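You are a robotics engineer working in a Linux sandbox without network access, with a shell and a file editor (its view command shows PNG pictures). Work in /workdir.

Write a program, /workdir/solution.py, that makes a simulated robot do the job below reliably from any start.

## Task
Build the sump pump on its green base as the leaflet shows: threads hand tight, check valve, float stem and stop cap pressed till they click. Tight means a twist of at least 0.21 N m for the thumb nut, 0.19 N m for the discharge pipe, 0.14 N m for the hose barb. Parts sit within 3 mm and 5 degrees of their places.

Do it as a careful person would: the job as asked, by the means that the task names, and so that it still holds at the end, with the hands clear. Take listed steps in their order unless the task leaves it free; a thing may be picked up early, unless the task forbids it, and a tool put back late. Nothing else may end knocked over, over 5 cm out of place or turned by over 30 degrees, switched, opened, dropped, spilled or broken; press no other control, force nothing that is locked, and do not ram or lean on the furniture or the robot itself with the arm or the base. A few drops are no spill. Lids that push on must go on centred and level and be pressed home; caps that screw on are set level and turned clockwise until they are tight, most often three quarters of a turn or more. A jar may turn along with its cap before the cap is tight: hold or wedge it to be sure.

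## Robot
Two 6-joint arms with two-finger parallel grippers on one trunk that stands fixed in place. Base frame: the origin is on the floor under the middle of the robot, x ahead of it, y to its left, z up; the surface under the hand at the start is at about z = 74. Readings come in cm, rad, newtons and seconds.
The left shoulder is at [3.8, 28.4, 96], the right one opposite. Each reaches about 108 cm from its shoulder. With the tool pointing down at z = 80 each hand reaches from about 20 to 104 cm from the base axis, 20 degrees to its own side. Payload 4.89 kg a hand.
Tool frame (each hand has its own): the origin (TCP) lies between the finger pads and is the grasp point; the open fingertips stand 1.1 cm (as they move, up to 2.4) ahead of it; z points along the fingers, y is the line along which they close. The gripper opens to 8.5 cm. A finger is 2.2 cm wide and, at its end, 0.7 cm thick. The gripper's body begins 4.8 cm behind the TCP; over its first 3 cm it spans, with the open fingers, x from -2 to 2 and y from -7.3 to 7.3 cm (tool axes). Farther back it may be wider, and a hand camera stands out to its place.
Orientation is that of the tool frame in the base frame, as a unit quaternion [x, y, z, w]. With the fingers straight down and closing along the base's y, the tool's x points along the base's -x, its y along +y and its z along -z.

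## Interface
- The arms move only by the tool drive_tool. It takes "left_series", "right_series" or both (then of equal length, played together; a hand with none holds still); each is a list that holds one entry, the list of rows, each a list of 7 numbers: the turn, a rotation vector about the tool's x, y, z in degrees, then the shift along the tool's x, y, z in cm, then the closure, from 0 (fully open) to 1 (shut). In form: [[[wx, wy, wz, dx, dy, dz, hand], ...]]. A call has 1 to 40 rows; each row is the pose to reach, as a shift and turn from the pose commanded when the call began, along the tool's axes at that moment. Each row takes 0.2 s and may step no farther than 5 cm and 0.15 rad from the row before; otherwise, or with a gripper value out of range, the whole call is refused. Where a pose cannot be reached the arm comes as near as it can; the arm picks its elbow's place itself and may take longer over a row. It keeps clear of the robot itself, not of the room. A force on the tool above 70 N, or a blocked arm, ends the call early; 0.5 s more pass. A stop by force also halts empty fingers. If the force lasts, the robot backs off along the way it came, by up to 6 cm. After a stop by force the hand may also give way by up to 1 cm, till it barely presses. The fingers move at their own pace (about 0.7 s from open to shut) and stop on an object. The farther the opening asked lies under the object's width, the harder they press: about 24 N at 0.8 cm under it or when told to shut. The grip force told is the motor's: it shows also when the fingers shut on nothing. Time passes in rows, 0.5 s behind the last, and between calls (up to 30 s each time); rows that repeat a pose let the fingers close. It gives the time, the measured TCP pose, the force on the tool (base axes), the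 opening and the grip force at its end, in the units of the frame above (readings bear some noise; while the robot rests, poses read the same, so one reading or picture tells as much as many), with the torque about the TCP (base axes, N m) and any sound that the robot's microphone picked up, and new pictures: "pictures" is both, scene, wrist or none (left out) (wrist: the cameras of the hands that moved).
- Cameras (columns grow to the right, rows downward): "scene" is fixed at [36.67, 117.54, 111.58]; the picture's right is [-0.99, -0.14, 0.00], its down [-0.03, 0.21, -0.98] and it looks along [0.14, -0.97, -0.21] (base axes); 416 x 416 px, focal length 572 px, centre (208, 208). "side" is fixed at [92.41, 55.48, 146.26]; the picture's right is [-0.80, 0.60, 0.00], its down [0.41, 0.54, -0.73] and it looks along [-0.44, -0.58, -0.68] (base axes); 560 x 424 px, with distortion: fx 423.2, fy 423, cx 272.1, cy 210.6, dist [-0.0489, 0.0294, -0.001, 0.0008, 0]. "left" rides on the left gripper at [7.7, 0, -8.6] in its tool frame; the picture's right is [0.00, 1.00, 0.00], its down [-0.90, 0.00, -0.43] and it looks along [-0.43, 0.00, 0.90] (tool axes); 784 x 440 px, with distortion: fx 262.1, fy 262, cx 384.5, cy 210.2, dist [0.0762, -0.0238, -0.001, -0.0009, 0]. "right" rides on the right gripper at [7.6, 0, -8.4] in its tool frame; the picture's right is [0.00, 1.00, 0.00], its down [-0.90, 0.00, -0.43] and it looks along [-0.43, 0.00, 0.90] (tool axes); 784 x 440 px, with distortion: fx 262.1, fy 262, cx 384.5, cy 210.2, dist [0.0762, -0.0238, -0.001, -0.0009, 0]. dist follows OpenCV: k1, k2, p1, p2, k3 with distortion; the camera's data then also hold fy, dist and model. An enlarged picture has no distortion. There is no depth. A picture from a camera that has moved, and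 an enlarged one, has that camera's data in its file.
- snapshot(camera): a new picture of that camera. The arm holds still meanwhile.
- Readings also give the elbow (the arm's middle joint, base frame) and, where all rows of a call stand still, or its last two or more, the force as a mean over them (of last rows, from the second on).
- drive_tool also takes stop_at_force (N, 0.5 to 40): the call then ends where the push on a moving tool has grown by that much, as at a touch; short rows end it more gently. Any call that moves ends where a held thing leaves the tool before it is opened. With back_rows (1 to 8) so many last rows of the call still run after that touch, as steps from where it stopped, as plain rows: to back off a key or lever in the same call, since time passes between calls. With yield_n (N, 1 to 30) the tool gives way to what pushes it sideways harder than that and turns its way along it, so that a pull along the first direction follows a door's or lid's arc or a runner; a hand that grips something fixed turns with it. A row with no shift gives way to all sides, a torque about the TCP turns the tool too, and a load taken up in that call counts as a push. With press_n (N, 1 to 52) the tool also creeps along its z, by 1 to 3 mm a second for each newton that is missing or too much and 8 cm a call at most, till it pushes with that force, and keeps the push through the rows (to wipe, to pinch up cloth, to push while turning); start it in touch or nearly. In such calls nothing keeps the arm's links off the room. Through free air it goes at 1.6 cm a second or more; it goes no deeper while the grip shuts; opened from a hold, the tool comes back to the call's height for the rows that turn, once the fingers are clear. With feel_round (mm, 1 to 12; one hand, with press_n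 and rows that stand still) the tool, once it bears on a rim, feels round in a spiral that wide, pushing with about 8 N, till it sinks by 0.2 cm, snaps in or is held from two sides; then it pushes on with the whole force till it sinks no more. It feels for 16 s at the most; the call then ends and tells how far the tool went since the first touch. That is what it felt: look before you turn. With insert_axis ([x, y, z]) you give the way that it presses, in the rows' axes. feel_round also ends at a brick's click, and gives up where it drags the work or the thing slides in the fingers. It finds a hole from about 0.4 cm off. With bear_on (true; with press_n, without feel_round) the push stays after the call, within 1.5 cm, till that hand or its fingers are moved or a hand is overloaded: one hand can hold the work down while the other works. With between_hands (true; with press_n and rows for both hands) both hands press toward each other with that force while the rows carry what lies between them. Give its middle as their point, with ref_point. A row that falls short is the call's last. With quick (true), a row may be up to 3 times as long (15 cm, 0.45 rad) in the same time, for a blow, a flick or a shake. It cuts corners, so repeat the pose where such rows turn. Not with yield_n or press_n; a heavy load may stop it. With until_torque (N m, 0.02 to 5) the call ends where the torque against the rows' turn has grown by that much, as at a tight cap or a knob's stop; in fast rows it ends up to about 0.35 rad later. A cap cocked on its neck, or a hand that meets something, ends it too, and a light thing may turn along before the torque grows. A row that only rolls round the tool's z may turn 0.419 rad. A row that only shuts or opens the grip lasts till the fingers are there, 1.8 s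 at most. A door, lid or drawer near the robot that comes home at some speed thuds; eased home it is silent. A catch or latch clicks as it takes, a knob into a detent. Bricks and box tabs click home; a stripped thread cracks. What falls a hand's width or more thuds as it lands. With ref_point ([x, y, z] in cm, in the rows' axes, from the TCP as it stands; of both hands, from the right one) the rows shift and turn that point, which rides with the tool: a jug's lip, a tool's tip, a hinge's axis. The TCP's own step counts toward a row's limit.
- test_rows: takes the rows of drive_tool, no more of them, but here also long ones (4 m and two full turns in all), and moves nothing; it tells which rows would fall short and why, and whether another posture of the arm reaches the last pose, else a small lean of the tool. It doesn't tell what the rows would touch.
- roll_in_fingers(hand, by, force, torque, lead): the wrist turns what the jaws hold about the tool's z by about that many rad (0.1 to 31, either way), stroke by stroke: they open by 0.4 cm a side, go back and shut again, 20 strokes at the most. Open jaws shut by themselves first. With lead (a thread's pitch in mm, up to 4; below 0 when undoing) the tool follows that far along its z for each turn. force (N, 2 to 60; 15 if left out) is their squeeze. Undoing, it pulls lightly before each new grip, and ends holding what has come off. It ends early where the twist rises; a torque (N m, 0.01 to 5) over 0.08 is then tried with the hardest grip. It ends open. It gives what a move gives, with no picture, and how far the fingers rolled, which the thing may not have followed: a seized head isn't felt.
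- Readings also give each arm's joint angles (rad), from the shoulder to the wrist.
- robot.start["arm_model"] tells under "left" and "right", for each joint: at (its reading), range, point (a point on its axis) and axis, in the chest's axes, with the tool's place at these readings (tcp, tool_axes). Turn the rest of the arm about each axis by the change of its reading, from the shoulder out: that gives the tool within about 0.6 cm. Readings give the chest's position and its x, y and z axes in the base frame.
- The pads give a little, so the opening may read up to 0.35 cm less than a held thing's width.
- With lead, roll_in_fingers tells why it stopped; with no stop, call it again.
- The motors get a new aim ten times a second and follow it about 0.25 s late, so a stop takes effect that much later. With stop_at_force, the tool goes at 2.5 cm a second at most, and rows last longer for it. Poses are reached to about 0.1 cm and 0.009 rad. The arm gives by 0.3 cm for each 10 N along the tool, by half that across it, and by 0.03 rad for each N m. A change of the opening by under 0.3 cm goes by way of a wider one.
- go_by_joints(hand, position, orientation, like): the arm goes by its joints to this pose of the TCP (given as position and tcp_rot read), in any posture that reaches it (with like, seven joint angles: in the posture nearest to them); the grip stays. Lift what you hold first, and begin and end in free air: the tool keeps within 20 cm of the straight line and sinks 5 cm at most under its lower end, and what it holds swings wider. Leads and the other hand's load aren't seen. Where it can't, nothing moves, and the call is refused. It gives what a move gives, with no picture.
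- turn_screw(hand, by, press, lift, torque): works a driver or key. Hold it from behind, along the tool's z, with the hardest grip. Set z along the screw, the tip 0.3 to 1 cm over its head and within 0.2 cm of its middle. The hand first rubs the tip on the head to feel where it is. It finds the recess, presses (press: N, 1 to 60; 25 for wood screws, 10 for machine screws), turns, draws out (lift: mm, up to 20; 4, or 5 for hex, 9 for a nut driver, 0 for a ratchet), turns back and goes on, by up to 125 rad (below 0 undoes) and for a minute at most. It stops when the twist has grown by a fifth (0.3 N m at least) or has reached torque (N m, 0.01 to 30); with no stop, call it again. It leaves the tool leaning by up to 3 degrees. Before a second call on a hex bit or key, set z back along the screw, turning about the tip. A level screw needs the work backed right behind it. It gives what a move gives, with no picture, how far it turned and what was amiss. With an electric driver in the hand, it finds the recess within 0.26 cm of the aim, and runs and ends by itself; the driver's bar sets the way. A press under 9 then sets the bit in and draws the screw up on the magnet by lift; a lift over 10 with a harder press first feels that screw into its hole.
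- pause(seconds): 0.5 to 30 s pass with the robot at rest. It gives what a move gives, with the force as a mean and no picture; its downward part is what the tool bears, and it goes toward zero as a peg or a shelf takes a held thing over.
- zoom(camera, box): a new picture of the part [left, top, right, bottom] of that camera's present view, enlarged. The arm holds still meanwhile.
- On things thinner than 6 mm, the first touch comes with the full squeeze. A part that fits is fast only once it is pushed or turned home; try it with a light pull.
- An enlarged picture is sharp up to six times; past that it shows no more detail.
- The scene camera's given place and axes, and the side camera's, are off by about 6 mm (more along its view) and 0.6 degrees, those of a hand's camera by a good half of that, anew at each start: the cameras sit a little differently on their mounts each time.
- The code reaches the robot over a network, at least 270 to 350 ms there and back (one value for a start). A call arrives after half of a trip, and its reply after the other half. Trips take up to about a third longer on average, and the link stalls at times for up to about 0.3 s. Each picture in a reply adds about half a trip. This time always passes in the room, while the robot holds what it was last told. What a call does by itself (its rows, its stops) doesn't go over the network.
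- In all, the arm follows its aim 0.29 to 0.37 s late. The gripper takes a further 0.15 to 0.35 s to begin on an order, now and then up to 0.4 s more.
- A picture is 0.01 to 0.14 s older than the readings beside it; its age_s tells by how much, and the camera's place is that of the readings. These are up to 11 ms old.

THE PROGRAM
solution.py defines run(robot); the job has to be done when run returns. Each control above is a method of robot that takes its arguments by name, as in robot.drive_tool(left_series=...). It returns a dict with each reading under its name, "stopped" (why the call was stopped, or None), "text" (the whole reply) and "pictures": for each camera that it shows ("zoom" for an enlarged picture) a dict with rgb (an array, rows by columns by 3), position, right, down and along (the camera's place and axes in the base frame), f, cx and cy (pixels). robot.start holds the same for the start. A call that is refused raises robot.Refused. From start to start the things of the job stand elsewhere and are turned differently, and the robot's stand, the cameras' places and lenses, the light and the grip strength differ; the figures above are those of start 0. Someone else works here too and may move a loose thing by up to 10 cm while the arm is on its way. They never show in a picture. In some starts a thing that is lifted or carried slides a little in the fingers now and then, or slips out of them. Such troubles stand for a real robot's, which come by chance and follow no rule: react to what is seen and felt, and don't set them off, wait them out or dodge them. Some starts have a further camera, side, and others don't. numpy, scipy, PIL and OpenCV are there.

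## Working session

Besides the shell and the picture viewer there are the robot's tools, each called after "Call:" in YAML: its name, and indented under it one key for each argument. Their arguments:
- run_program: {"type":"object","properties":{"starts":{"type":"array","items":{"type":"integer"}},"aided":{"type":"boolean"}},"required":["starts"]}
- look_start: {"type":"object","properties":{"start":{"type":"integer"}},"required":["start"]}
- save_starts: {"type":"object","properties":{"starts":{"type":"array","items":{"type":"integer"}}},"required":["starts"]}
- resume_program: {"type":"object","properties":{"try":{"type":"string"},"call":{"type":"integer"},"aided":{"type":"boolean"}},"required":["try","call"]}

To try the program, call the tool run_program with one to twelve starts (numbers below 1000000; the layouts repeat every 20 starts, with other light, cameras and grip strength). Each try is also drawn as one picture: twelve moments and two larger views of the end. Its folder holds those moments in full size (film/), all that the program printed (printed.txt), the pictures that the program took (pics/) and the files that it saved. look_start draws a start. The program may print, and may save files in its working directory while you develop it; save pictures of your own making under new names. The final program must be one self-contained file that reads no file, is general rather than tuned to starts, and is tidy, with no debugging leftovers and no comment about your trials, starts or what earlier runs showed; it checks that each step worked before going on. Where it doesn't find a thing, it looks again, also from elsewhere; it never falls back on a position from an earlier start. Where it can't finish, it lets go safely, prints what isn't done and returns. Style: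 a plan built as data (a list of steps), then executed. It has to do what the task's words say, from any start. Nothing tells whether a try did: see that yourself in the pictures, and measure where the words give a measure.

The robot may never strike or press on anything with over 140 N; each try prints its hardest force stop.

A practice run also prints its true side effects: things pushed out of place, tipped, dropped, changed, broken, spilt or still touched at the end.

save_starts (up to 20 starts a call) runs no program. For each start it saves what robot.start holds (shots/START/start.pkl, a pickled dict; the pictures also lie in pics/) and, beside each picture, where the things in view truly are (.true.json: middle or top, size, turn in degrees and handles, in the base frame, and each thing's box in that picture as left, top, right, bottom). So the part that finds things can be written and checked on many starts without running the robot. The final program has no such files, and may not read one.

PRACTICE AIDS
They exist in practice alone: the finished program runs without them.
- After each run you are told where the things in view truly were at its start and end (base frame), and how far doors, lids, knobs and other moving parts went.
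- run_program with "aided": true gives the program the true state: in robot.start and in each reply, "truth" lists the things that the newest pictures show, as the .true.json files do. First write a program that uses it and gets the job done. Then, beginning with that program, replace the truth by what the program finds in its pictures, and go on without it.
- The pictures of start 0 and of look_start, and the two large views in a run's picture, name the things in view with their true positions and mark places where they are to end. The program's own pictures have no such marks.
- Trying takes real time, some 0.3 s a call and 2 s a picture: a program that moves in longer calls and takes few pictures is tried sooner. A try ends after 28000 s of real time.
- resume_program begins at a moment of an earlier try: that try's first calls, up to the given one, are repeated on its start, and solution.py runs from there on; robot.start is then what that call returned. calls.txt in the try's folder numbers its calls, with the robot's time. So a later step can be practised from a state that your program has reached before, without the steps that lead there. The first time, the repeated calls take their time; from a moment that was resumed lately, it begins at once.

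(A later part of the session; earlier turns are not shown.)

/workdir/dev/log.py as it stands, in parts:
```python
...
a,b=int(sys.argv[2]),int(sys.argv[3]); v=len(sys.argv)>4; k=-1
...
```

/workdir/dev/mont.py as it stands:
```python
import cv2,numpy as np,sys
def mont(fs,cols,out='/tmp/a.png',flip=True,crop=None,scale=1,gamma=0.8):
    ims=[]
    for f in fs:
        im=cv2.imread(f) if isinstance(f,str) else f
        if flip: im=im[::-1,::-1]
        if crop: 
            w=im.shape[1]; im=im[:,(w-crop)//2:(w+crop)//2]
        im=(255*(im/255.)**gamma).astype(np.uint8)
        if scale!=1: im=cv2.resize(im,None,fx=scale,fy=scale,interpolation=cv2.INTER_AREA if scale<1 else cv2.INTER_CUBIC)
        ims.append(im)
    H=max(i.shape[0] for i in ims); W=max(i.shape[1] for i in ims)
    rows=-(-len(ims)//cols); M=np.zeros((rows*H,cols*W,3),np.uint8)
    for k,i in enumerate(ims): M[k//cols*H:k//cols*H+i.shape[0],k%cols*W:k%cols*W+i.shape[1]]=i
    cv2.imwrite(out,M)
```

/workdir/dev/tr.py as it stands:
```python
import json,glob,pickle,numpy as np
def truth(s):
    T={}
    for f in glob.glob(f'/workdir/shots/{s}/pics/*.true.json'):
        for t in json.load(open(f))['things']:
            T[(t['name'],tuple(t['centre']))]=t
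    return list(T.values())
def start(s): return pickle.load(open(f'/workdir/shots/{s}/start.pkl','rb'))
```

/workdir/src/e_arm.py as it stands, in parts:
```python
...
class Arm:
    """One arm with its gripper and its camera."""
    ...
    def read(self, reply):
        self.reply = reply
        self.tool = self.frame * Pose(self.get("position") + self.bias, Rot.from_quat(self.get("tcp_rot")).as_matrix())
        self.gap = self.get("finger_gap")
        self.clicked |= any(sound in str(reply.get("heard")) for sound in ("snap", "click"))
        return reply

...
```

```bash
cd /workdir; cat dev/build.py dev/debug.py dev/ed.py dev/log.py dev/show.py dev/common.py; cat dev/t_choose.py; ls shots | head -40; du -sh runs/*
```

```text
"""build.py [steps=a-b,c] [from=RUNDIR:step] [exp=file] | final"""
import sys,glob,pickle,zlib,base64,re
a=dict(x.split('=') if '=' in x else (x,1) for x in sys.argv[1:])
src=''.join(open(f).read() for f in sorted(glob.glob('/workdir/src/*.py')))
if 'final' in a:
    src=re.sub(r'(?m)^ *note(_view|_fit)?\(.*\n','',src).rstrip()+'\n'
else:
    st=''; first=0
    if 'from' in a:
        r,k=a['from'].split(':'); s=pickle.load(open(f'/workdir/runs/{r}/states.pkl','rb'))[int(k)]; first=int(k)
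        st=base64.b64encode(zlib.compress(pickle.dumps(s))).decode(); print('resume',r,'at call',s['n'])
    steps=[]
    for p in a.get('steps',f'{first}-18').split(','):
        if p: q=[int(x) for x in p.split('-')]; steps+=list(range(q[0],q[-1]+1))
    src+=f"STATE = {st!r}\nSTEPS = {steps}\n"+open('/workdir/dev/debug.py').read()
    if 'exp' in a: src+=open(a['exp']).read()
open('/workdir/solution.py','w').write(src); compile(src,'s','exec')
import pickle, time, base64, zlib, traceback, sys
np.set_printoptions(precision=2, suppress=True, linewidth=200)
DBG = dict(n=0, views=[], fits=[], t0=time.time(), step=-1)
def note(*a):
    print("   ", *[tuple(round(float(v), 2) for v in x) if isinstance(x, tuple) else round(x, 2) if isinstance(x, float) else x for x in a])
def note_view(arm, view):
    view.id = len(DBG['views'])
    DBG['views'].append(dict(side=arm.side, call=DBG['n'], step=DBG['step'], told=(view.told.t, view.told.R), mount=arm.mount.copy(), K=view.K, gap=arm.gap, wood=view.wood,
                             eye=(arm.eye.t, arm.eye.R), png=cv2.imencode('.jpg', view.rgb, [cv2.IMWRITE_JPEG_QUALITY, 93, cv2.IMWRITE_JPEG_SAMPLING_FACTOR, cv2.IMWRITE_JPEG_SAMPLING_FACTOR_444])[1].tobytes(), load=arm.load and (arm.load.kind.name, arm.load.pose.t, arm.load.pose.R)))
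def note_fit(view, kind, pose, blockers=()):
    DBG['fits'].append((view.id, kind.name, (pose.t.copy(), pose.R.copy()), [(b.kind.name, b.pose.t.copy(), b.pose.R.copy()) for b in blockers]))
class Spy:
    def __init__(self, robot):
        self._r, self.start, self.Refused = robot, robot.start, robot.Refused
    def __getattr__(self, name):
        f = getattr(self._r, name)
        def call(**k):
            t = time.time(); r = f(**k); DBG['n'] += 1
            side = 'left' if 'left_series' in k or k.get('hand') == 'left' else 'right'
            o = {a: round(b, 3) if isinstance(b, float) else b for a, b in k.items() if 'series' not in a and a not in ('box',)}
            rows = len(k[side + '_series'][0]) if side + '_series' in k else ''
            if name == 'zoom':
                print(f"[{DBG['n']}] zoom v{len(DBG['views'])} ({time.time() - t:.1f}s)")
            else:
                lines = [l for l in r['text'].split('\n') if l.strip() and not l.startswith(('left', 'right', 'chest', 'time_s', 'stopped'))]
                print(f"[{DBG['n']}] t={r.get('time_s')} {name[:5]} {side[0]} {rows} {o or ''} p={r.get(side + '_position')} F={r.get(side + '_mean force') or r.get(side + '_contact_force')} M={r.get(side + '_moment')} gap={r.get(side + '_finger_gap')}/{r.get(side + '_finger_force')} {'STOP ' + str(r['stopped']).replace('the force on the tool changed by as much as was asked', 'force').replace('the commanded pose now lies on the row', 'ROW').replace('s line, as far along as the tool got', '') if r['stopped'] else ''} {lines or ''} ({time.time() - t:.1f}s)")
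            return r
        return call
def kind_named(name):
    return next(k for k in [BASE] + [s.kind for s in PLAN] if k.name == name)
def freeze(job):
    P = lambda p: (p.t, p.R); T = lambda t: t and (t.kind.name, P(t.pose))
    arms = [{**{k: v for k, v in a.__dict__.items() if k in ('side', 'sign', 'shoulder', 'inset', 'links', 'wrist', 'opening', 'clicked', 'mount', 'wood', 'gap', 'bias')},
             'lens': {k: (v.shape if k == 'rgb' else v) for k, v in a.lens.items()}, 'frame': P(a.frame), 'eye': P(a.eye), 'tool': P(a.tool), 'aim': P(a.aim), 'load': T(a.load)} for a in job.arms]
    return dict(n=DBG['n'], arms=arms, arm=job.arms.index(job.arm), bench=job.bench, leaflet=job.leaflet, base=T(job.base), loose=[T(t) for t in job.loose], built=[T(t) for t in job.built])
def thaw(robot, st):
    T = lambda t: t and Thing(kind_named(t[0]), Pose(*t[1]))
    job = Job.__new__(Job); job.arms = []
    for d in st['arms']:
        a = Arm.__new__(Arm); a.__dict__.update(d); a.robot = robot
        a.lens = {**d['lens'], 'rgb': np.zeros(d['lens']['rgb'], np.uint8)}
        a.frame, a.eye, a.tool, a.load = Pose(*d['frame']), Pose(*d['eye']), Pose(*d['tool']), T(d['load'])
        a.aim = Pose(*d.get('aim', d['tool'])); a.clicked = False
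        if robot and robot.start.get(a.side + '_position'): a.read(robot.start)
        job.arms.append(a)
    job.bench, job.base, job.loose, job.built = st['bench'], T(st['base']), [T(t) for t in st['loose']], [T(t) for t in st['built']]
    job.arm = job.arms[st.get('arm', 0)]; job.leaflet = st.get('leaflet', job.base.pose.t[0] + 17.5)
    DBG['n'] = st['n']
    return job
def after(job, robot):
    pass
def run(robot):
    robot = Spy(robot); states = {}; job = None
    try:
        if STATE:
            job = thaw(robot, pickle.loads(zlib.decompress(base64.b64decode(STATE))))
        else:
            job = Job(robot); job.survey()
        for k in STEPS:
            states[k] = freeze(job); DBG['step'] = k
            print(f"== step {k} {PLAN[k].kind.name} after call {DBG['n']}, real {time.time() - DBG['t0']:.0f}")
            job.perform(PLAN[k])
        states[99] = freeze(job)
        print(f"== end after call {DBG['n']}, real {time.time() - DBG['t0']:.0f}")
        after(job, robot)
    except Exception:
        print('FAILED', traceback.format_exc()[-600:])
        try:
            states[98] = freeze(job)
            job.arm.picture(job.arm.tool((0, 0, 25)), 99)
            cv2.imwrite('fail_scene.jpg', robot.zoom(camera='scene', box=[60, 80, 360, 380])['pictures']['zoom']['rgb'][..., ::-1])
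        except Exception:
            print(traceback.format_exc()[-300:])
    pickle.dump(states, open('states.pkl', 'wb'))
    pickle.dump(dict(states=states, views=DBG['views'], fits=DBG['fits']), open('dbg.pkl', 'wb'))
def sub(path, old, new, count=1):
    path='/workdir/src/'+path
    s=open(path).read(); assert old in s, (path, old[:60]); open(path,'w').write(s.replace(old,new,count))
def between(path, a, b, new):
    path='/workdir/src/'+path
    s=open(path).read(); i=s.index(a); j=s.index(b,i+1) if b else len(s); open(path,'w').write(s[:i]+new+s[j:])
"""log.py run from_step to_step [v]: compact log"""
import sys,re,glob
L=open(glob.glob(f'/workdir/runs/{sys.argv[1]}*/printed.txt')[0]).read().split('\n')
a,b=int(sys.argv[2]),int(sys.argv[3]); v=len(sys.argv)>4; k=-1
for l in L:
    m=re.match(r'== step (\d+)',l)
    if m: k=int(m[1])
    if not a<=k<=b or l.startswith('    err') and not (v and sys.argv[4]=='e'): continue
    if l.startswith('['):
        if not v and ('zoom' in l or not re.search(r"STOP|roll|press|heard|torque",l)): continue
        l=re.sub(r"; the commanded pose is now the measured one|stopped in |\((left|right) hand\)|'|, ?(?=-?\d)",lambda m:' ' if m[0].startswith(',') else '',l)
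        l=l.replace('it sank and bears again, or is held from two sides','SANK').replace('the right tool went since the first touch','went').replace('the left tool went since the first touch','went')
    print(re.sub(r' +',' ',l)[:330])
"""show.py run ids(comma or a-b) [cols] [scale] [raw]"""
exec(open('/workdir/dev/common.py').read())
D=dbg(sys.argv[1]); ids=[]
for p in sys.argv[2].split(','):
    a=[int(x) for x in p.split('-')]; ids+=list(range(a[0],a[-1]+1))
ims=[]
for i in ids:
    if i>=len(D['views']): continue
    v=toview(D['views'][i]); im=np.ascontiguousarray(v.rgb[...,::-1]); n=0
    for j,name,p,bl in D['fits']:
        if j==i and 'raw' not in sys.argv:
            draw(v,kind_named(name),Pose(*p),[Thing(kind_named(b[0]),Pose(*b[1:])) for b in bl],im,[(255,0,255),(255,255,0),(0,0,255)][n%3]); n+=1
    im=np.ascontiguousarray(im[::-1,::-1][:,100:684]); cv2.putText(im,str(i),(5,25),0,0.8,(0,255,0),2); ims.append(im)
mont(ims,int(sys.argv[3]) if len(sys.argv)>3 else 3,flip=False,scale=float(sys.argv[4]) if len(sys.argv)>4 else 0.8)
import pickle,glob,sys,time
sys.path.insert(0,'/workdir/dev')
from tr import truth,start
from mont import mont
exec(''.join(open(f).read() for f in sorted(glob.glob('/workdir/src/*.py'))))
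exec(open('/workdir/dev/debug.py').read())
KINDS=[s.kind for s in PLAN]
def toview(d,mount=None,gap=8.5,frame=Pose()):
    t,R=d['told']; K=d['K']
    rgb=d['rgb'] if 'rgb' in d else cv2.imdecode(np.frombuffer(d['png'],np.uint8),1)
    v=View(dict(right=R[:,0],down=R[:,1],along=R[:,2],position=t,f=K[0,0],fy=K[1,1],cx=K[0,2],cy=K[1,2],rgb=rgb),frame,d.get('mount',np.zeros(6)) if mount is None else mount)
    v.blockers=[Thing(hand(d.get('gap',gap)),v.told*Pose(*d['eye']).inv())]
    v.side=d['side']; v.id=0; v.wood=d.get('wood',v.wood)
    return v
def draw(view,kind,pose,blockers=(),im=None,col=(255,0,255)):
    im=np.ascontiguousarray(view.rgb[...,::-1]) if im is None else im
    t=Trace(view,kind,pose,blockers,0.1)
    for u in t.uv: cv2.circle(im,tuple(np.rint(u*8).astype(int)),6,col,-1,cv2.LINE_AA,3)
    return im
def dbg(run): return pickle.load(open(glob.glob(f'/workdir/runs/{run}*/dbg.pkl')[0],'rb'))
exec(open('/workdir/dev/common.py').read())
B=pickle.load(open('/workdir/dev/bases.pkl','rb'))
class R: pass
for s in map(int,sys.argv[1:]):
    r=R(); r.start=start(s); job=Job(r); job.base=Thing(BASE,upright((*B[s][:2],74)))
    for t in truth(s):
        k=[k for k in KINDS if k.name==t['name']]
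        if k: job.loose.append(Thing(k[0],upright((*t['centre'][:2],t['foot_top_z'][0]),np.radians(t['yaw']+90))))
    print('start',s)
    for st in PLAN:
        p=[p for p in job.loose if p.kind is st.kind]
        if not p: continue
        print(f'{st.kind.name:15s}',end=''); t0=time.time()
        try: job.choose(st,p[0])
        except Trouble as e: print(e)
        job.loose.remove(p[0]); job.built.append(Thing(st.kind,job.base.pose*Pose(st.at)))
    print(time.time()-t0)
0
1
10
11
12
13
14
15
16
17
18
19
2
3
4
5
6
7
8
9
840K	runs/002_start1
980K	runs/003_start0
980K	runs/004_start0
12M	runs/005_start0
11M	runs/006_start0
4.8M	runs/007_start0
24M	runs/008_start0
25M	runs/009_start0
1.2M	runs/010_start0
14M	runs/011_start18
14M	runs/011_start3
16M	runs/012_start13
16M	runs/012_start16
16M	runs/012_start19
16M	runs/012_start2
16M	runs/012_start7
16M	runs/012_start9
17M	runs/013_start0
16M	runs/014_start0
1.5M	runs/015_start0
11M	runs/015_start21
14M	runs/016_start0
22M	runs/017_start0
21M	runs/018_start0
22M	runs/018_start21
38M	runs/019_start22
38M	runs/019_start25
17M	runs/019_start28
12M	runs/020_start28
12M	runs/020_start30
13M	runs/020_start31
13M	runs/020_start32
13M	runs/020_start33
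12M	runs/020_start34
```

View /workdir/start0/pics/000_side.png

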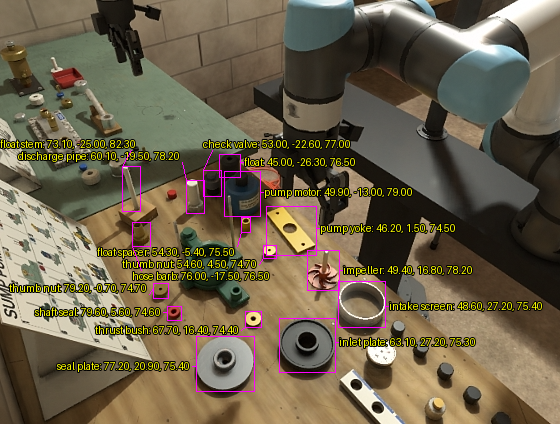

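```bash
cd /workdir; ls dev/*.py /tmp/*.py 2>/dev/null; tail -60 solution.py; ls runs/020_start31 runs/020_start32
```

```text
/tmp/exp.py
/tmp/lab.py
/tmp/t.py
/tmp/v.py
dev/ba.py
dev/build.py
dev/common.py
dev/debug.py
dev/ed.py
dev/geo.py
dev/lay.py
dev/lib0.py
dev/log.py
dev/mont.py
dev/rz.py
dev/rz2.py
dev/rz3.py
dev/show.py
dev/t_cal.py
dev/t_choose.py
dev/t_col.py
dev/t_fit.py
dev/t_search.py
dev/tr.py
            print(f"== step {k} {PLAN[k].kind.name} after call {DBG['n']}, real {time.time() - DBG['t0']:.0f}")
            job.perform(PLAN[k])
        states[99] = freeze(job)
        print(f"== end after call {DBG['n']}, real {time.time() - DBG['t0']:.0f}")
        after(job, robot)
    except Exception:
        print('FAILED', traceback.format_exc()[-600:])
        try:
            states[98] = freeze(job)
            job.arm.picture(job.arm.tool((0, 0, 25)), 99)
            cv2.imwrite('fail_scene.jpg', robot.zoom(camera='scene', box=[60, 80, 360, 380])['pictures']['zoom']['rgb'][..., ::-1])
        except Exception:
            print(traceback.format_exc()[-300:])
    pickle.dump(states, open('states.pkl', 'wb'))
    pickle.dump(dict(states=states, views=DBG['views'], fits=DBG['fits']), open('dbg.pkl', 'wb'))
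LAYOUTS = [((67.4, 1.0), [('thrust bush', [67.7, 16.4, 74.4], -15.0), ('impeller', [49.4, 16.8, 78.2], -104.0), ('inlet plate', [63.1, 27.2, 75.3], -83.0), ('intake screen', [48.6, 27.2, 75.4], -88.0), ('seal plate', [77.2, 20.9, 75.4], -3.0), ('shaft seal', [79.6, 5.6, 74.6], 17.0), ('pump motor', [49.9, -13.0, 79.0], 177.0), ('pump yoke', [46.2, 1.5, 74.5], -8.0), ('float spacer', [54.3, -5.4, 75.5], -157.0), ('float', [45.0, -26.3, 76.5], 81.0), ('thumb nut', [54.6, 4.5, 74.7], -58.0), ('thumb nut', [79.2, -0.7, 74.7], 118.0), ('discharge pipe', [60.1, -19.5, 78.2], -71.0), ('check valve', [53.0, -22.6, 77.0], -70.0), ('hose barb', [76.0, -17.5, 76.5], 3.0), ('float stem', [73.1, -25.0, 82.3], -74.0)]), ((62.4, -4.6), [('thrust bush', [52.8, 11.0, 74.4], -99.0), ('impeller', [43.0, 9.6, 78.2], 0.0), ('inlet plate', [58.7, 21.1, 75.3], -83.0), ('intake screen', [44.0, 22.1, 75.4], -17.0), ('seal plate', [71.9, 14.9, 75.4], -90.0), ('shaft seal', [49.4, -7.4, 74.6], -64.0), ('pump motor', [41.6, -17.1, 79.0], -94.0), ('pump yoke', [40.5, -3.2, 74.5], 160.0), ('float spacer', [65.2, -19.3, 75.5], 61.0), ('float', [42.7, -27.0, 76.5], -84.0), ('thumb nut', [73.5, -1.1, 74.7], 3.0), ('thumb nut', [52.3, -33.2, 74.7], -81.0), ('discharge pipe', [56.8, -25.5, 78.2], -85.0), ('check valve', [50.0, -27.2, 77.0], -94.0), ('hose barb', [75.9, -20.7, 76.5], 113.0), ('float stem', [64.7, -27.1, 82.3], -79.0)]), ((57.2, 5.6), [('thrust bush', [34.7, 7.9, 74.4], -111.0), ('impeller', [36.8, 20.5, 78.2], -92.0), ('inlet plate', [51.0, 30.7, 75.3], -92.0), ('intake screen', [38.0, 30.4, 75.4], -93.0), ('seal plate', [66.4, 33.7, 75.4], 149.0), ('shaft seal', [51.0, -22.9, 74.6], -80.0), ('pump motor', [35.5, -9.2, 79.0], 89.0), ('pump yoke', [43.4, 4.9, 74.5], -13.0), ('float spacer',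 [44.5, -14.4, 75.5], 64.0), ('float', [41.9, -22.7, 76.5], 35.0), ('thumb nut', [60.4, -14.3, 74.7], -28.0), ('thumb nut', [69.6, 12.6, 74.7], 22.0), ('discharge pipe', [72.6, -15.3, 78.2], 178.0), ('check valve', [53.1, -12.4, 77.0], -65.0), ('hose barb', [46.0, -8.0, 76.5], 8.0), ('float stem', [65.1, -22.7, 82.3], -94.0)]), ((62.7, -10.0), [('thrust bush', [51.4, -6.4, 74.4], 83.0), ('impeller', [42.1, 4.8, 78.2], 60.0), ('inlet plate', [55.6, 11.7, 75.3], -89.0), ('intake screen', [42.8, 17.6, 75.4], -93.0), ('seal plate', [69.9, 12.5, 75.4], -86.0), ('shaft seal', [49.0, -12.9, 74.6], -30.0), ('pump motor', [43.0, -25.5, 79.0], 15.0), ('pump yoke', [43.2, -11.2, 74.5], 1.0), ('float spacer', [72.9, -15.9, 75.5], -72.0), ('float', [46.2, -38.0, 76.5], -177.0), ('thumb nut', [77.1, -7.1, 74.7], -177.0), ('thumb nut', [37.6, -37.6, 74.7], -117.0), ('discharge pipe', [52.1, -31.0, 78.2], -178.0), ('check valve', [59.4, -30.9, 77.0], -36.0), ('hose barb', [67.3, -26.7, 76.5], 120.0), ('float stem', [79.8, -33.6, 82.3], -106.0)]), ((62.4, 5.1), [('thrust bush', [49.7, 11.3, 74.4], -108.0), ('impeller', [42.1, 19.3, 78.2], -97.0), ('inlet plate', [58.7, 31.5, 75.3], -89.0), ('intake screen', [45.1, 31.9, 75.4], -97.0), ('seal plate', [72.5, 31.5, 75.4], 171.0), ('shaft seal', [75.3, -5.3, 74.6], 179.0), ('pump motor', [42.4, -8.5, 79.0], 88.0), ('pump yoke', [42.0, 5.5, 74.5], 0.0), ('float spacer', [63.2, -11.4, 75.5], 74.0), ('float', [43.5, -27.1, 76.5], 163.0), ('thumb nut', [49.8, 4.4, 74.7], -31.0), ('thumb nut', [40.7, -19.1, 74.7], 93.0), ('discharge pipe', [75.0, 15.5, 78.2], 27.0), ('check valve', [56.1, -16.9, 77.0], -139.0), ('hose barb', [68.9, -14.6, 76.5], 41.0), ('float stem', [77.8, -22.1, 82.3], -101.0)]), ((57.3, 6.0), [('thrust bush', [53.2, 21.0, 74.4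], -164.0), ('impeller', [37.5, 16.5, 78.2], 98.0), ('inlet plate', [56.1, 32.0, 75.3], -104.0), ('intake screen', [36.5, 31.9, 75.4], -90.0), ('seal plate', [71.2, 27.7, 75.4], -90.0), ('shaft seal', [69.4, -0.4, 74.6], -126.0), ('pump motor', [37.1, -13.4, 79.0], 83.0), ('pump yoke', [38.5, 1.7, 74.5], -23.0), ('float spacer', [67.2, -13.0, 75.5], 10.0), ('float', [36.1, -27.3, 76.5], 149.0), ('thumb nut', [47.2, 6.0, 74.7], 102.0), ('thumb nut', [69.0, -7.8, 74.7], -21.0), ('discharge pipe', [51.0, -22.2, 78.2], -105.0), ('check valve', [55.5, -14.6, 77.0], -91.0), ('hose barb', [47.8, -11.1, 76.5], -159.0), ('float stem', [63.8, -22.1, 82.3], -88.0)]), ((57.1, -4.1), [('thrust bush', [69.4, -14.7, 74.4], -129.0), ('impeller', [38.0, 8.8, 78.2], -172.0), ('inlet plate', [53.1, 22.0, 75.3], -107.0), ('intake screen', [39.2, 22.7, 75.4], -86.0), ('seal plate', [67.7, 16.4, 75.4], -85.0), ('shaft seal', [47.2, 11.1, 74.6], 106.0), ('pump motor', [37.4, -18.2, 79.0], 90.0), ('pump yoke', [35.1, -4.4, 74.5], -1.0), ('float spacer', [63.5, -19.4, 75.5], 160.0), ('float', [39.1, -29.0, 76.5], -80.0), ('thumb nut', [48.9, -22.7, 74.7], -50.0), ('thumb nut', [42.8, -5.1, 74.7], 50.0), ('discharge pipe', [85.4, -28.3, 78.2], 71.0), ('check valve', [50.6, -31.7, 77.0], -58.0), ('hose barb', [56.8, -20.6, 76.5], -47.0), ('float stem', [62.7, -32.5, 82.3], -88.0)]), ((62.2, 10.4), [('thrust bush', [56.4, 25.7, 74.4], -110.0), ('impeller', [46.5, 24.7, 78.2], -109.0), ('inlet plate', [56.3, 37.5, 75.3], -86.0), ('intake screen', [42.7, 36.9, 75.4], -91.0), ('seal plate', [72.2, 39.9, 75.4], -156.0), ('shaft seal', [48.6, 6.2, 74.6], -49.0), ('pump motor', [37.9, -5.0, 79.0], -121.0), ('pump yoke', [42.0, 10.5, 74.5], 0.0), ('float spacer', [63.1, -18.2, 75.5], -164.0), ('float', [41.9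, -16.8, 76.5], 26.0), ('thumb nut', [76.6, 18.2, 74.7], -110.0), ('thumb nut', [47.5, -1.1, 74.7], 65.0), ('discharge pipe', [56.8, -11.6, 78.2], 83.0), ('check valve', [76.4, -2.5, 77.0], 75.0), ('hose barb', [63.3, -8.6, 76.5], -32.0), ('float stem', [75.1, -15.6, 82.3], -63.0)]), ((57.4, 0.3), [('thrust bush', [49.5, 17.9, 74.4], -174.0), ('impeller', [38.1, 16.4, 78.2], -89.0), ('inlet plate', [51.9, 26.8, 75.3], 93.0), ('intake screen', [39.5, 27.0, 75.4], -90.0), ('seal plate', [66.1, 25.6, 75.4], 34.0), ('shaft seal', [31.8, 12.0, 74.6], 105.0), ('pump motor', [35.0, -17.6, 79.0], 139.0), ('pump yoke', [38.0, 3.8, 74.5], 3.0), ('float spacer', [68.4, -2.3, 75.5], 64.0), ('float', [45.7, -18.2, 76.5], 9.0), ('thumb nut', [45.0, -8.6, 74.7], -109.0), ('thumb nut', [45.9, -2.3, 74.7], -89.0), ('discharge pipe', [55.2, -19.4, 78.2], -174.0), ('check valve', [47.9, -28.1, 77.0], -1.0), ('hose barb', [69.5, 6.7, 76.5], -80.0), ('float stem', [62.7, -18.6, 82.3], -84.0)]), ((57.7, 0.7), [('thrust bush', [46.3, 10.4, 74.4], -133.0), ('impeller', [38.3, 13.8, 78.2], -98.0), ('inlet plate', [53.2, 26.9, 75.3], -82.0), ('intake screen', [39.8, 26.7, 75.4], -110.0), ('seal plate', [65.9, 21.6, 75.4], -90.0), ('shaft seal', [31.4, 4.5, 74.6], -66.0), ('pump motor', [40.1, -15.0, 79.0], -12.0), ('pump yoke', [38.0, 0.3, 74.5], 3.0), ('float spacer', [54.0, -14.6, 75.5], 83.0), ('float', [33.1, -33.0, 76.5], -71.0), ('thumb nut', [49.2, -26.4, 74.7], -57.0), ('thumb nut', [70.7, 7.0, 74.7], 87.0), ('discharge pipe', [40.6, -26.5, 78.2], 18.0), ('check valve', [71.9, -20.6, 77.0], 160.0), ('hose barb', [49.1, -15.9, 76.5], 170.0), ('float stem', [58.2, -21.3, 82.3], -86.0)]), ((62.1, 0.2), [('thrust bush', [58.4, 16.4, 74.4], 60.0), ('impeller', [45.7, 14.8, 78.2], 176.0), ('inlet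 plate', [57.1, 26.9, 75.3], -96.0), ('intake screen', [44.1, 27.0, 75.4], -96.0), ('seal plate', [72.7, 22.3, 75.4], -99.0), ('shaft seal', [69.6, -15.9, 74.6], 142.0), ('pump motor', [48.9, -12.8, 79.0], -91.0), ('pump yoke', [39.9, 0.6, 74.5], -4.0), ('float spacer', [60.9, -19.9, 75.5], 38.0), ('float', [45.0, -26.1, 76.5], 20.0), ('thumb nut', [49.7, 3.7, 74.7], -121.0), ('thumb nut', [75.6, -15.5, 74.7], 168.0), ('discharge pipe', [58.7, -30.2, 78.2], -159.0), ('check valve', [75.1, -5.3, 77.0], -161.0), ('hose barb', [49.4, -3.6, 76.5], -16.0), ('float stem', [70.8, -26.8, 82.3], -90.0)]), ((57.2, 0.3), [('thrust bush', [71.8, 1.6, 74.4], -67.0), ('impeller', [36.4, 14.5, 78.2], -97.0), ('inlet plate', [52.8, 27.1, 75.3], -97.0), ('intake screen', [38.1, 27.0, 75.4], -74.0), ('seal plate', [66.7, 21.1, 75.4], 175.0), ('shaft seal', [46.5, 13.8, 74.6], 80.0), ('pump motor', [36.2, -14.4, 79.0], -93.0), ('pump yoke', [37.8, 1.0, 74.5], 3.0), ('float spacer', [46.1, -27.3, 75.5], -165.0), ('float', [34.1, -24.5, 76.5], -177.0), ('thumb nut', [44.8, -12.6, 74.7], 153.0), ('thumb nut', [50.4, -18.4, 74.7], -73.0), ('discharge pipe', [53.2, -32.2, 78.2], -67.0), ('check valve', [57.6, -21.2, 77.0], 163.0), ('hose barb', [69.8, -6.0, 76.5], 82.0), ('float stem', [72.0, -19.8, 82.3], -86.0)]), ((67.0, 0.5), [('thrust bush', [60.9, 16.5, 74.4], -60.0), ('impeller', [45.4, 16.3, 78.2], 86.0), ('inlet plate', [61.4, 26.2, 75.3], -98.0), ('intake screen', [48.0, 26.5, 75.4], -87.0), ('seal plate', [76.6, 29.9, 75.4], 60.0), ('shaft seal', [52.2, 13.8, 74.6], 167.0), ('pump motor', [52.1, -17.4, 79.0], -29.0), ('pump yoke', [45.8, 1.2, 74.5], 8.0), ('float spacer', [80.0, -8.5, 75.5], -147.0), ('float', [53.0, -28.0, 76.5], 3.0), ('thumb nut', [53.5, 6.7, 74.7], 135.0), ('thumb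 nut', [54.0, -3.0, 74.7], -81.0), ('discharge pipe', [70.0, -23.2, 78.2], -117.0), ('check valve', [63.0, -22.5, 77.0], -173.0), ('hose barb', [43.1, -30.8, 76.5], 14.0), ('float stem', [78.6, -23.2, 82.3], -67.0)]), ((62.6, -4.7), [('thrust bush', [49.6, 5.6, 74.4], 27.0), ('impeller', [41.2, 10.6, 78.2], -81.0), ('inlet plate', [57.5, 21.0, 75.3], -90.0), ('intake screen', [42.8, 21.2, 75.4], 8.0), ('seal plate', [71.0, 19.6, 75.4], -94.0), ('shaft seal', [77.1, -16.7, 74.6], 73.0), ('pump motor', [42.9, -19.7, 79.0], 7.0), ('pump yoke', [40.7, -5.7, 74.5], 0.0), ('float spacer', [71.2, -24.5, 75.5], 161.0), ('float', [39.0, -30.4, 76.5], -35.0), ('thumb nut', [51.1, -15.6, 74.7], 89.0), ('thumb nut', [47.4, -3.7, 74.7], -62.0), ('discharge pipe', [56.8, -24.9, 78.2], -175.0), ('check valve', [51.4, -33.6, 77.0], -68.0), ('hose barb', [64.9, -24.2, 76.5], 63.0), ('float stem', [69.6, -32.6, 82.3], -86.0)]), ((62.1, 0.6), [('thrust bush', [49.6, 2.1, 74.4], -45.0), ('impeller', [43.7, 13.7, 78.2], -81.0), ('inlet plate', [56.1, 27.9, 75.3], -89.0), ('intake screen', [42.1, 25.7, 75.4], -95.0), ('seal plate', [71.1, 26.2, 75.4], -71.0), ('shaft seal', [56.8, 19.4, 74.6], 137.0), ('pump motor', [46.8, -19.0, 79.0], -70.0), ('pump yoke', [41.6, -1.3, 74.5], -1.0), ('float spacer', [83.2, -17.7, 75.5], 50.0), ('float', [35.8, -27.0, 76.5], 20.0), ('thumb nut', [66.9, -16.2, 74.7], -162.0), ('thumb nut', [74.3, 6.0, 74.7], 171.0), ('discharge pipe', [56.7, -16.8, 78.2], 79.0), ('check valve', [53.9, -29.2, 77.0], -125.0), ('hose barb', [75.1, -10.3, 76.5], -11.0), ('float stem', [64.1, -28.3, 82.3], -93.0)]), ((57.2, -4.1), [('thrust bush', [70.0, 6.3, 74.4], 170.0), ('impeller', [42.6, 10.1, 78.2], -73.0), ('inlet plate', [51.3, 22.1, 75.3], -84.0), ('intake screen', [38.3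, 21.8, 75.4], 163.0), ('seal plate', [65.2, 18.8, 75.4], -92.0), ('shaft seal', [50.3, 12.5, 74.6], -48.0), ('pump motor', [38.5, -19.9, 79.0], -87.0), ('pump yoke', [38.5, -3.6, 74.5], 6.0), ('float spacer', [47.8, -34.0, 75.5], -69.0), ('float', [36.0, -29.9, 76.5], -77.0), ('thumb nut', [46.2, -1.2, 74.7], 138.0), ('thumb nut', [49.0, -21.9, 74.7], -11.0), ('discharge pipe', [70.8, -20.0, 78.2], 16.0), ('check valve', [57.2, -23.2, 77.0], 149.0), ('hose barb', [70.0, -8.8, 76.5], 27.0), ('float stem', [65.4, -28.6, 82.3], -92.0)]), ((62.1, 10.8), [('thrust bush', [61.0, 28.8, 74.4], -40.0), ('impeller', [39.7, 23.8, 78.2], 170.0), ('inlet plate', [59.6, 37.9, 75.3], -89.0), ('intake screen', [42.8, 36.9, 75.4], -88.0), ('seal plate', [71.7, 29.6, 75.4], -90.0), ('shaft seal', [37.1, -4.5, 74.6], 72.0), ('pump motor', [49.0, -6.9, 79.0], -89.0), ('pump yoke', [42.0, 10.5, 74.5], 0.0), ('float spacer', [74.1, 0.3, 75.5], -90.0), ('float', [44.2, -16.5, 76.5], 163.0), ('thumb nut', [49.6, 11.9, 74.7], -93.0), ('thumb nut', [58.7, -4.7, 74.7], -25.0), ('discharge pipe', [51.1, 23.6, 78.2], -75.0), ('check valve', [53.1, -18.1, 77.0], -33.0), ('hose barb', [75.2, -8.5, 76.5], -35.0), ('float stem', [65.0, -13.3, 82.3], -71.0)]), ((57.0, -4.0), [('thrust bush', [53.0, 12.0, 74.4], 18.0), ('impeller', [40.7, 8.6, 78.2], 76.0), ('inlet plate', [52.8, 21.4, 75.3], -91.0), ('intake screen', [39.0, 21.8, 75.4], -100.0), ('seal plate', [66.1, 19.4, 75.4], -99.0), ('shaft seal', [44.6, -8.7, 74.6], -4.0), ('pump motor', [35.5, -20.8, 79.0], 9.0), ('pump yoke', [37.8, -5.1, 74.5], 1.0), ('float spacer', [71.8, -2.6, 75.5], 157.0), ('float', [38.5, -31.3, 76.5], -52.0), ('thumb nut', [67.2, -20.4, 74.7], -51.0), ('thumb nut', [43.7, -19.6, 74.7], 105.0), ('discharge pipe', [51.1, -20.3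, 78.2], -170.0), ('check valve', [77.8, -29.3, 77.0], -125.0), ('hose barb', [70.5, -9.0, 76.5], -71.0), ('float stem', [61.2, -29.5, 82.3], -80.0)]), ((72.4, 5.8), [('thrust bush', [64.4, 21.3, 74.4], 112.0), ('impeller', [55.3, 20.4, 78.2], -97.0), ('inlet plate', [69.1, 30.9, 75.3], -85.0), ('intake screen', [53.2, 30.7, 75.4], -177.0), ('seal plate', [82.8, 29.3, 75.4], -74.0), ('shaft seal', [60.5, 8.4, 74.6], -3.0), ('pump motor', [52.8, -8.2, 79.0], 178.0), ('pump yoke', [51.3, 7.3, 74.5], 1.0), ('float spacer', [89.3, 7.9, 75.5], 30.0), ('float', [59.4, -27.1, 76.5], 151.0), ('thumb nut', [57.7, 1.5, 74.7], 0.0), ('thumb nut', [83.4, 14.4, 74.7], -96.0), ('discharge pipe', [73.5, -12.3, 78.2], 171.0), ('check valve', [52.9, -16.8, 77.0], -101.0), ('hose barb', [73.1, -22.0, 76.5], -36.0), ('float stem', [85.0, -13.6, 82.3], -68.0)]), ((67.4, 0.1), [('thrust bush', [59.9, 18.3, 74.4], 163.0), ('impeller', [47.5, 14.5, 78.2], 8.0), ('inlet plate', [62.0, 27.6, 75.3], -92.0), ('intake screen', [49.8, 26.5, 75.4], 178.0), ('seal plate', [75.6, 24.6, 75.4], -102.0), ('shaft seal', [56.3, 8.8, 74.6], 51.0), ('pump motor', [50.4, -15.9, 79.0], -106.0), ('pump yoke', [46.8, 0.4, 74.5], 14.0), ('float spacer', [50.0, -26.9, 75.5], -98.0), ('float', [42.4, -27.8, 76.5], -128.0), ('thumb nut', [78.9, -0.8, 74.7], 144.0), ('thumb nut', [56.8, -3.9, 74.7], -161.0), ('discharge pipe', [60.5, -22.7, 78.2], -42.0), ('check valve', [58.9, -29.9, 77.0], -109.0), ('hose barb', [75.1, -15.8, 76.5], -50.0), ('float stem', [72.1, -25.0, 82.3], -128.0)])]
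def run(robot):
    T = robot.start['truth']
    base, things = max(LAYOUTS, key=lambda l: sum(any(t['name'] == n and np.linalg.norm(np.subtract(t['centre'], c)) < 0.3 for n, c, y in l[1]) for t in T))
    job = Job(robot); job.base = Thing(BASE, Pose((*base, 74))); job.leaflet = base[0] + 17.5
    for n, c, y in things:
        k = kind_named(n); job.loose.append(Thing(k, upright((c[0], c[1], 74 + k.rests_at), np.radians(y + 90) if k is YOKE else 0)))
    global note
    note = lambda *a: None
    def see(arm, name, near):
        r = robot.snapshot(camera=arm.side)
        c = [t for t in r['truth'] if t['name'] == name]
        return (min(c, key=lambda t: np.linalg.norm(np.subtract(t['centre'], near))) if c else None), r
    done = []
    for step in PLAN:
        kind = step.kind
        part = next((p for p in job.loose if p.kind is kind and p not in done), None)
        if not step.entry or part is None: continue
        done.append(part)
        try:
            arm, hold, seat = job.choose(step, part); job.employ(arm)
            arm.opening = kind.width + SPREAD
            job.travel(job.lifted(part.pose * hold))
            arm.go((part.pose * hold).shifted(UP * 0.3)); arm.go(part.pose * hold)
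            arm.set_gap(kind.width - SQUEEZE)
            if not -0.45 < arm.gap - kind.width < 0.3:
                print(kind.name, 'MISSED', arm.gap); arm.set_gap(kind.width + SPREAD); continue
            arm.load = Thing(kind, arm.tool.inv() * part.pose); t0 = arm.reply['time_s']; f = arm.get('finger_force')
            try:
                job.travel(job.lifted(seat * arm.load.pose.inv()))
                t, r = see(arm, kind.name, arm.carried.middle)
                d = (np.array(t['centre']) - arm.carried.middle) @ arm.tool.R if t else None
                if t is None or abs(d).max() > 0.3 or t['tilt'] > 1: print(kind.name, 'SLID', d, t and t['tilt'])
                job.travel(job.lifted(part.pose * hold)); arm.go((part.pose * hold).shifted(UP * 1.5))
                arm.move(part.pose * hold, step=0.5, stop_at_force=5); job.let_go(kind)
            except Trouble as e:
                print(kind.name, 'DROP', str(e)[:90], arm.reply.get('heard'), 'dt', round(arm.reply['time_s'] - t0, 1), 'hand moved', arm.tool.t - (part.pose * hold).t, 'grip', f)
                arm.load = None; arm.set_gap(6)
                r = robot.pause(seconds=2); print('  heard', r.get('heard'))
                t, r = see(arm, kind.name, part.middle)
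                print('  from', part.middle, 'to', t)
                cv2.imwrite(f'drop_{kind.name[:5]}.jpg', r['pictures'][arm.side]['rgb'][..., ::-1])
        except Trouble as e:
            print(kind.name, 'trouble', str(e)[:80]); job.arm.load = None
    print('grip', f)
runs/020_start31:
calls.txt
drop_float.jpg
drop_seal .jpg
drop_thumb.jpg
film
film.png
pics
printed.txt
solution.py

runs/020_start32:
calls.txt
drop_pump .jpg
drop_thumb.jpg
film
film.png
pics
printed.txt
solution.py
```

```bash
cd /workdir; for s in 28 31 32 33; do echo "#### $s"; grep -v "^    err" runs/020_start$s/printed.txt | grep -v zoom | grep -B3 -A2 -i "left the tool" | cut -c1-260; done | head -120
```

```text
#### 28
seal plate SLID [-0.46  0.11  0.02] 0
pump motor DROP the right arm was stopped: stopped in row 10 (right hand): the held thing left the tool; t None dt 2.7 hand moved [ 3.76  3.04 21.08] grip 39.3
  heard None
  from [ 35.  -17.6  79. ] to {'name': 'pump motor', 'centre': [43.5, -14.7, 78.2], 'size': [8.4, 8.4, 10.0], 'yaw': 105.0, 'tilt': 90, 'foot_top_z': [72.7, 83.7]}
#### 31
inlet plate MISSED 3.82
seal plate DROP the left arm was stopped: stopped in row 11 (left hand): the held thing left the tool; the None dt 3.0 hand moved [-4.35 -9.66 21.41] grip 43.4
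  heard None
  from [66.7  21.1  75.35] to {'name': 'seal plate', 'centre': [65.8, 20.8, 75.4], 'size': [10.4, 10.4, 2.7], 'yaw': -177.0, 'tilt': 0, 'foot_top_z': [74.0, 76.7]}
thumb nut DROP the left arm was stopped: stopped in row 15 (left hand): the held thing left the tool; the thud dt 9.4 hand moved [ 0.49  0.82 21.69] grip 44.2
  heard None
  from [ 44.8  -12.6   74.75] to {'name': 'thumb nut', 'centre': [46.8, -7.9, 74.7], 'size': [3.0, 3.0, 1.5], 'yaw': -178.0, 'tilt': 0, 'foot_top_z': [74.0, 75.5]}
float DROP the right arm was stopped: stopped in row 7 (right hand): the held thing left the tool; th thud dt 2.2 hand moved [ 0.01 -0.09 16.97] grip 40.6
  heard None
  from [ 34.1 -24.5  76.5] to {'name': 'float', 'centre': [15.8, -13.1, 7.1], 'size': [5.4, 5.4, 5.0], 'yaw': -112.0, 'tilt': 180, 'foot_top_z': [4.6, 9.6]}
#### 32
pump motor DROP the right arm was stopped: stopped in row 8 (right hand): the held thing left the tool; th None dt 2.4 hand moved [ 0.53  0.56 20.76] grip 30.2
  heard None
  from [ 52.1 -17.4  79. ] to {'name': 'pump motor', 'centre': [52.2, -14.0, 79.0], 'size': [8.4, 8.4, 10.0], 'yaw': -29.0, 'tilt': 0, 'foot_top_z': [74.0, 84.0]}
thumb nut DROP the right arm was stopped: stopped in row 7 (right hand): the held thing left the tool; th None dt 2.2 hand moved [ 0.26 -0.13 18.95] grip 30.0
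  heard None
  from [53.5   6.7  74.75] to {'name': 'thumb nut', 'centre': [54.4, 6.1, 74.7], 'size': [3.0, 3.0, 1.5], 'yaw': 133.0, 'tilt': 0, 'foot_top_z': [74.0, 75.5]}
#### 33
inlet plate MISSED 3.78
seal plate DROP the left arm was stopped: stopped in row 6 (left hand): the held thing left the tool; the  thud dt 10.8 hand moved [-0.39 -0.28  1.27] grip 37.4
  heard None
  from [71.   19.6  75.35] to {'name': 'seal plate', 'centre': [71.4, 19.4, 75.4], 'size': [10.4, 10.4, 2.7], 'yaw': -90.0, 'tilt': 0, 'foot_top_z': [74.0, 76.7]}
check valve DROP the right arm was stopped: stopped in row 9 (right hand): the held thing left the tool; th thud dt 2.7 hand moved [ 1.8   2.96 21.73] grip 38.0
  heard None
  from [ 51.4 -33.6  77. ] to {'name': 'check valve', 'centre': [50.4, -20.3, 76.7], 'size': [4.6, 4.6, 6.0], 'yaw': 57.0, 'tilt': 129, 'foot_top_z': [72.4, 81.1]}
```

```bash
cd /workdir; cat > /tmp/t.py <<'E'
exec(open('/workdir/dev/common.py').read())
s=start(0)
for side in ('left','right'):
    m=s['arm_model'][side]
    print(side); print(np.c_[np.array(m['point']),np.array(m['axis']),np.array(m['at']),np.degrees(np.array(m['range']))]); print(m['tcp'])
class R: pass
r=R(); r.start=s; a=Arm(r,'left'); print(a.wrist,a.inset,a.links,a.shoulder)
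print([t['name'] for t in truth(0)])
E
python3 /tmp/t.py; python3 dev/log.py 019_start25 5 5; python3 dev/log.py 019_start22 5 12 | cut -c1-200 | tail -40; grep -n "in hand\|== step" runs/01[3-8]*/printed.txt | grep -A2 "nut\|stem\|spacer" | cut -c1-160 | head -40
```

```text
left
[[   6.     42.      0.      0.      0.     -1.      0.16 -170.    170.  ]
 [   3.84   28.37    0.      0.16    0.99    0.      0.19  -95.    112.  ]
 [   3.84   28.37    0.      0.      0.      0.      0.      0.      0.  ]
 [  13.89   40.04   41.72    0.16    0.99    0.      1.64    2.    164.  ]
 [  51.31   34.1    31.63   -0.16   -0.99    0.      1.83  -66.    273.  ]
 [  49.32   21.56   31.63    0.99   -0.16    0.      1.57 -170.    170.  ]
 [  59.19   19.99   21.63    0.      0.      1.      0.16 -175.    175.  ]]
[59.19, 19.99, 7.43]
right
[[   6.    -42.      0.      0.      0.      1.     -0.22 -170.    170.  ]
 [   8.99  -28.53    0.      0.22    0.98    0.      0.14  -95.    112.  ]
 [   8.99  -28.53    0.      0.      0.      0.      0.      0.      0.  ]
 [  11.75  -42.56   42.11    0.22    0.98    0.      1.65    2.    164.  ]
 [  49.1   -50.86   33.61   -0.22   -0.98    0.      1.79  -66.    273.  ]
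 [  51.86  -38.46   33.61   -0.98    0.22    0.      1.57 -170.    170.  ]
 [  61.62  -40.63   23.61   -0.      0.     -1.     -0.22 -175.    175.  ]]
[61.62, -40.63, 9.4]
(np.float64(9.99408825256211), np.float64(24.2)) 13.402203000000002 81.7037785889541 [ 6.01 42.01 95.98]
['thrust bush', 'impeller', 'inlet plate', 'intake screen', 'seal plate', 'shaft seal', 'pump motor', 'pump yoke', 'float spacer', 'float', 'thumb nut', 'thumb nut', 'discharge pipe', 'check valve', 'hose barb', 'float stem']
== step 5 shaft seal after call 125, real 617
 choose left 0.18 take -15.0 leave -30.0 lean 0.0 slack 16.3 28.2 room 2.28 2.27
 look shaft seal 0.65 [-0.07 -0.01 0. ]
 look shaft seal 0.79 [0.08 0.01 0. ]
 look shaft seal 0.6 [-0. 0. 0.]
 held [-0.04 -0.02 -0.09]
 in hand 0.65 0.85 moved [-0.17 -0. 0.29] [0.27 2.97 0. ]
 in hand 0.8 0.75 moved [ 0.02 0. -0.01] [ 0.1 0.29 -0. ]
 seat 0.8 310 [ 0.02 -0.07 0. ]
 over [-0.04 0.05 2.89]
 lowered [0.05 0.02 0.99]
 inspect (0.85, 181.0) [ 0.01 0.01 -0.05] 0.13
 look pump motor 0.81 [ 0.09 -0.01 0. ]
 look pump motor 0.78 [0.01 0.02 0. ]
 look pump motor 0.6 [ 0.05 -0.02 0. ]
 held [ 0.04 -0.01 -0.05]
 in hand 0.66 0.79 moved [-0.09 0.01 -0.03] [-0.02 -0.7 -0. ]
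 in hand 0.72 0.8 moved [-0.08 0.01 -0.03] [-0.03 -0.66 -0. ]
 seat 0.64 373 [-0.02 -0.02 0. ]
 over [ 0.03 -0.04 2.97]
[163] t=341.2 drive r 14 {stop_at_force: 8} p=[57.4 5.49 92.29] F=[-0.1 0.4 -7.3] M=[0.05 0.0 0.0] gap=3.14/34.8 STOP row 14 : force; ROW (8.8s)
 lowered [-0.03 -0. 0.03]
 inspect (0.81, 511.0) [-0.06 0. 0.02] 0.17
== step 7 pump motor after call 167, real 683
 label 0.0 -180
 label 0.0 -158
 label -2.98 178
 TROUBLE the label of the motor is not to be seen
 label 0.0 -180
 label 0.0 -159
 label -2.01 179
 TROUBLE the label of the motor is not to be seen
 label 0.0 -180
 label 0.0 -159
 label -1.65 178
 TROUBLE the label of the motor is not to be seen
 label 0.0 -180
 label 0.0 -159
 label -2.33 177
 TROUBLE the label of the motor is not to be seen
FAILED Traceback (most recent call last):
 File "solution.py", line 1297, in run
 job.perform(PLAN[k])
 ~~~~~~~~~~~^^^^^^^^^
 File "solution.py", line 1227, in perform
 return {"face": self.face, "tighten": self.tighten}.get(step.how, self.fit)(step)
 ~~~~~~~~~~~~~~~~~~~~~~~~~~~~~~~~~~~~~~~~~~~~~~~~~~~~~~~~~~~~~~~~~~~~^^^^^^
 File "solution.py", line 1204, in face
 raise Trouble("the label of the motor is not to be seen")
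<run_path>.Trouble: the label of the motor is not to be seen


runs/014_start0/printed.txt:187:== step 8 thumb nut after call 176, real 364
runs/014_start0/printed.txt:207:    in hand 0.59 0.8 moved [-0.22  0.07  0.21] [-0.05 -0.88 -0.  ]
runs/014_start0/printed.txt:211:    in hand 0.55 0.77 moved [-0.08  0.   -0.  ] [-0.01  0.08  0.  ]
--
runs/015_start0/printed.txt:447:== step 8 thumb nut after call 194, real 541
runs/015_start0/printed.txt:469:    in hand 0.8 0.85 moved [-0.22  0.02  0.21] [-0.23 -0.98  0.  ]
runs/015_start0/printed.txt:473:    in hand 0.65 0.75 moved [-0.25  0.01  0.24] [-0.1  -0.92  0.  ]
runs/015_start0/printed.txt:501:== step 9 thumb nut after call 218, real 1114
runs/015_start0/printed.txt:523:    in hand 0.79 0.83 moved [-0.23 -0.01  0.22] [ 0.04 -1.01 -0.  ]
runs/015_start0/printed.txt:527:    in hand 0.7 0.82 moved [-0.26  0.    0.26] [-0.02 -1.42 -0.  ]
--
runs/015_start0/printed.txt:728:== step 13 float stem after call 317, real 2494
runs/015_start0/printed.txt:750:    in hand 0.75 0.87 moved [ 0.05  0.01 -0.57] [-0.    0.13 -0.  ]
runs/015_start0/printed.txt:754:    in hand 0.63 0.88 moved [ 0.06 -0.   -0.51] [0.31 0.32 0.  ]
runs/015_start0/printed.txt:778:== step 14 float spacer after call 338, real 2583
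runs/015_start0/printed.txt:800:    in hand 0.9 0.91 moved [-0.16  0.    0.24] [ 0.04  1.02 -0.  ]
runs/015_start0/printed.txt:804:    in hand 0.57 0.82 moved [-0.21  0.    0.3 ] [-0.11  0.89  0.  ]
```

```bash
cd /workdir; cat runs/020_start32/printed.txt | cut -c1-220; ls runs/020_start32/film; python3 - <<'E'
from PIL import Image
import glob
f=sorted(glob.glob('/workdir/runs/020_start32/film/*'))
print([Image.open(x).size for x in f])
E
```

```text
pump motor DROP the right arm was stopped: stopped in row 8 (right hand): the held thing left the tool; th None dt 2.4 hand moved [ 0.53  0.56 20.76] grip 30.2
  heard None
  from [ 52.1 -17.4  79. ] to {'name': 'pump motor', 'centre': [52.2, -14.0, 79.0], 'size': [8.4, 8.4, 10.0], 'yaw': -29.0, 'tilt': 0, 'foot_top_z': [74.0, 84.0]}
thumb nut DROP the right arm was stopped: stopped in row 7 (right hand): the held thing left the tool; th None dt 2.2 hand moved [ 0.26 -0.13 18.95] grip 30.0
  heard None
  from [53.5   6.7  74.75] to {'name': 'thumb nut', 'centre': [54.4, 6.1, 74.7], 'size': [3.0, 3.0, 1.5], 'yaw': 133.0, 'tilt': 0, 'foot_top_z': [74.0, 75.5]}
grip 27.6
00_0s.png
01_24s.png
02_44s.png
03_69s.png
04_94s.png
05_116s.png
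06_150s.png
07_180s.png
08_226s.png
09_282s.png
10_338s.png
11_408s.png
[(640, 400), (640, 400), (640, 400), (640, 400), (640, 400), (640, 400), (640, 400), (640, 400), (640, 400), (640, 400), (640, 400), (640, 400)]
```

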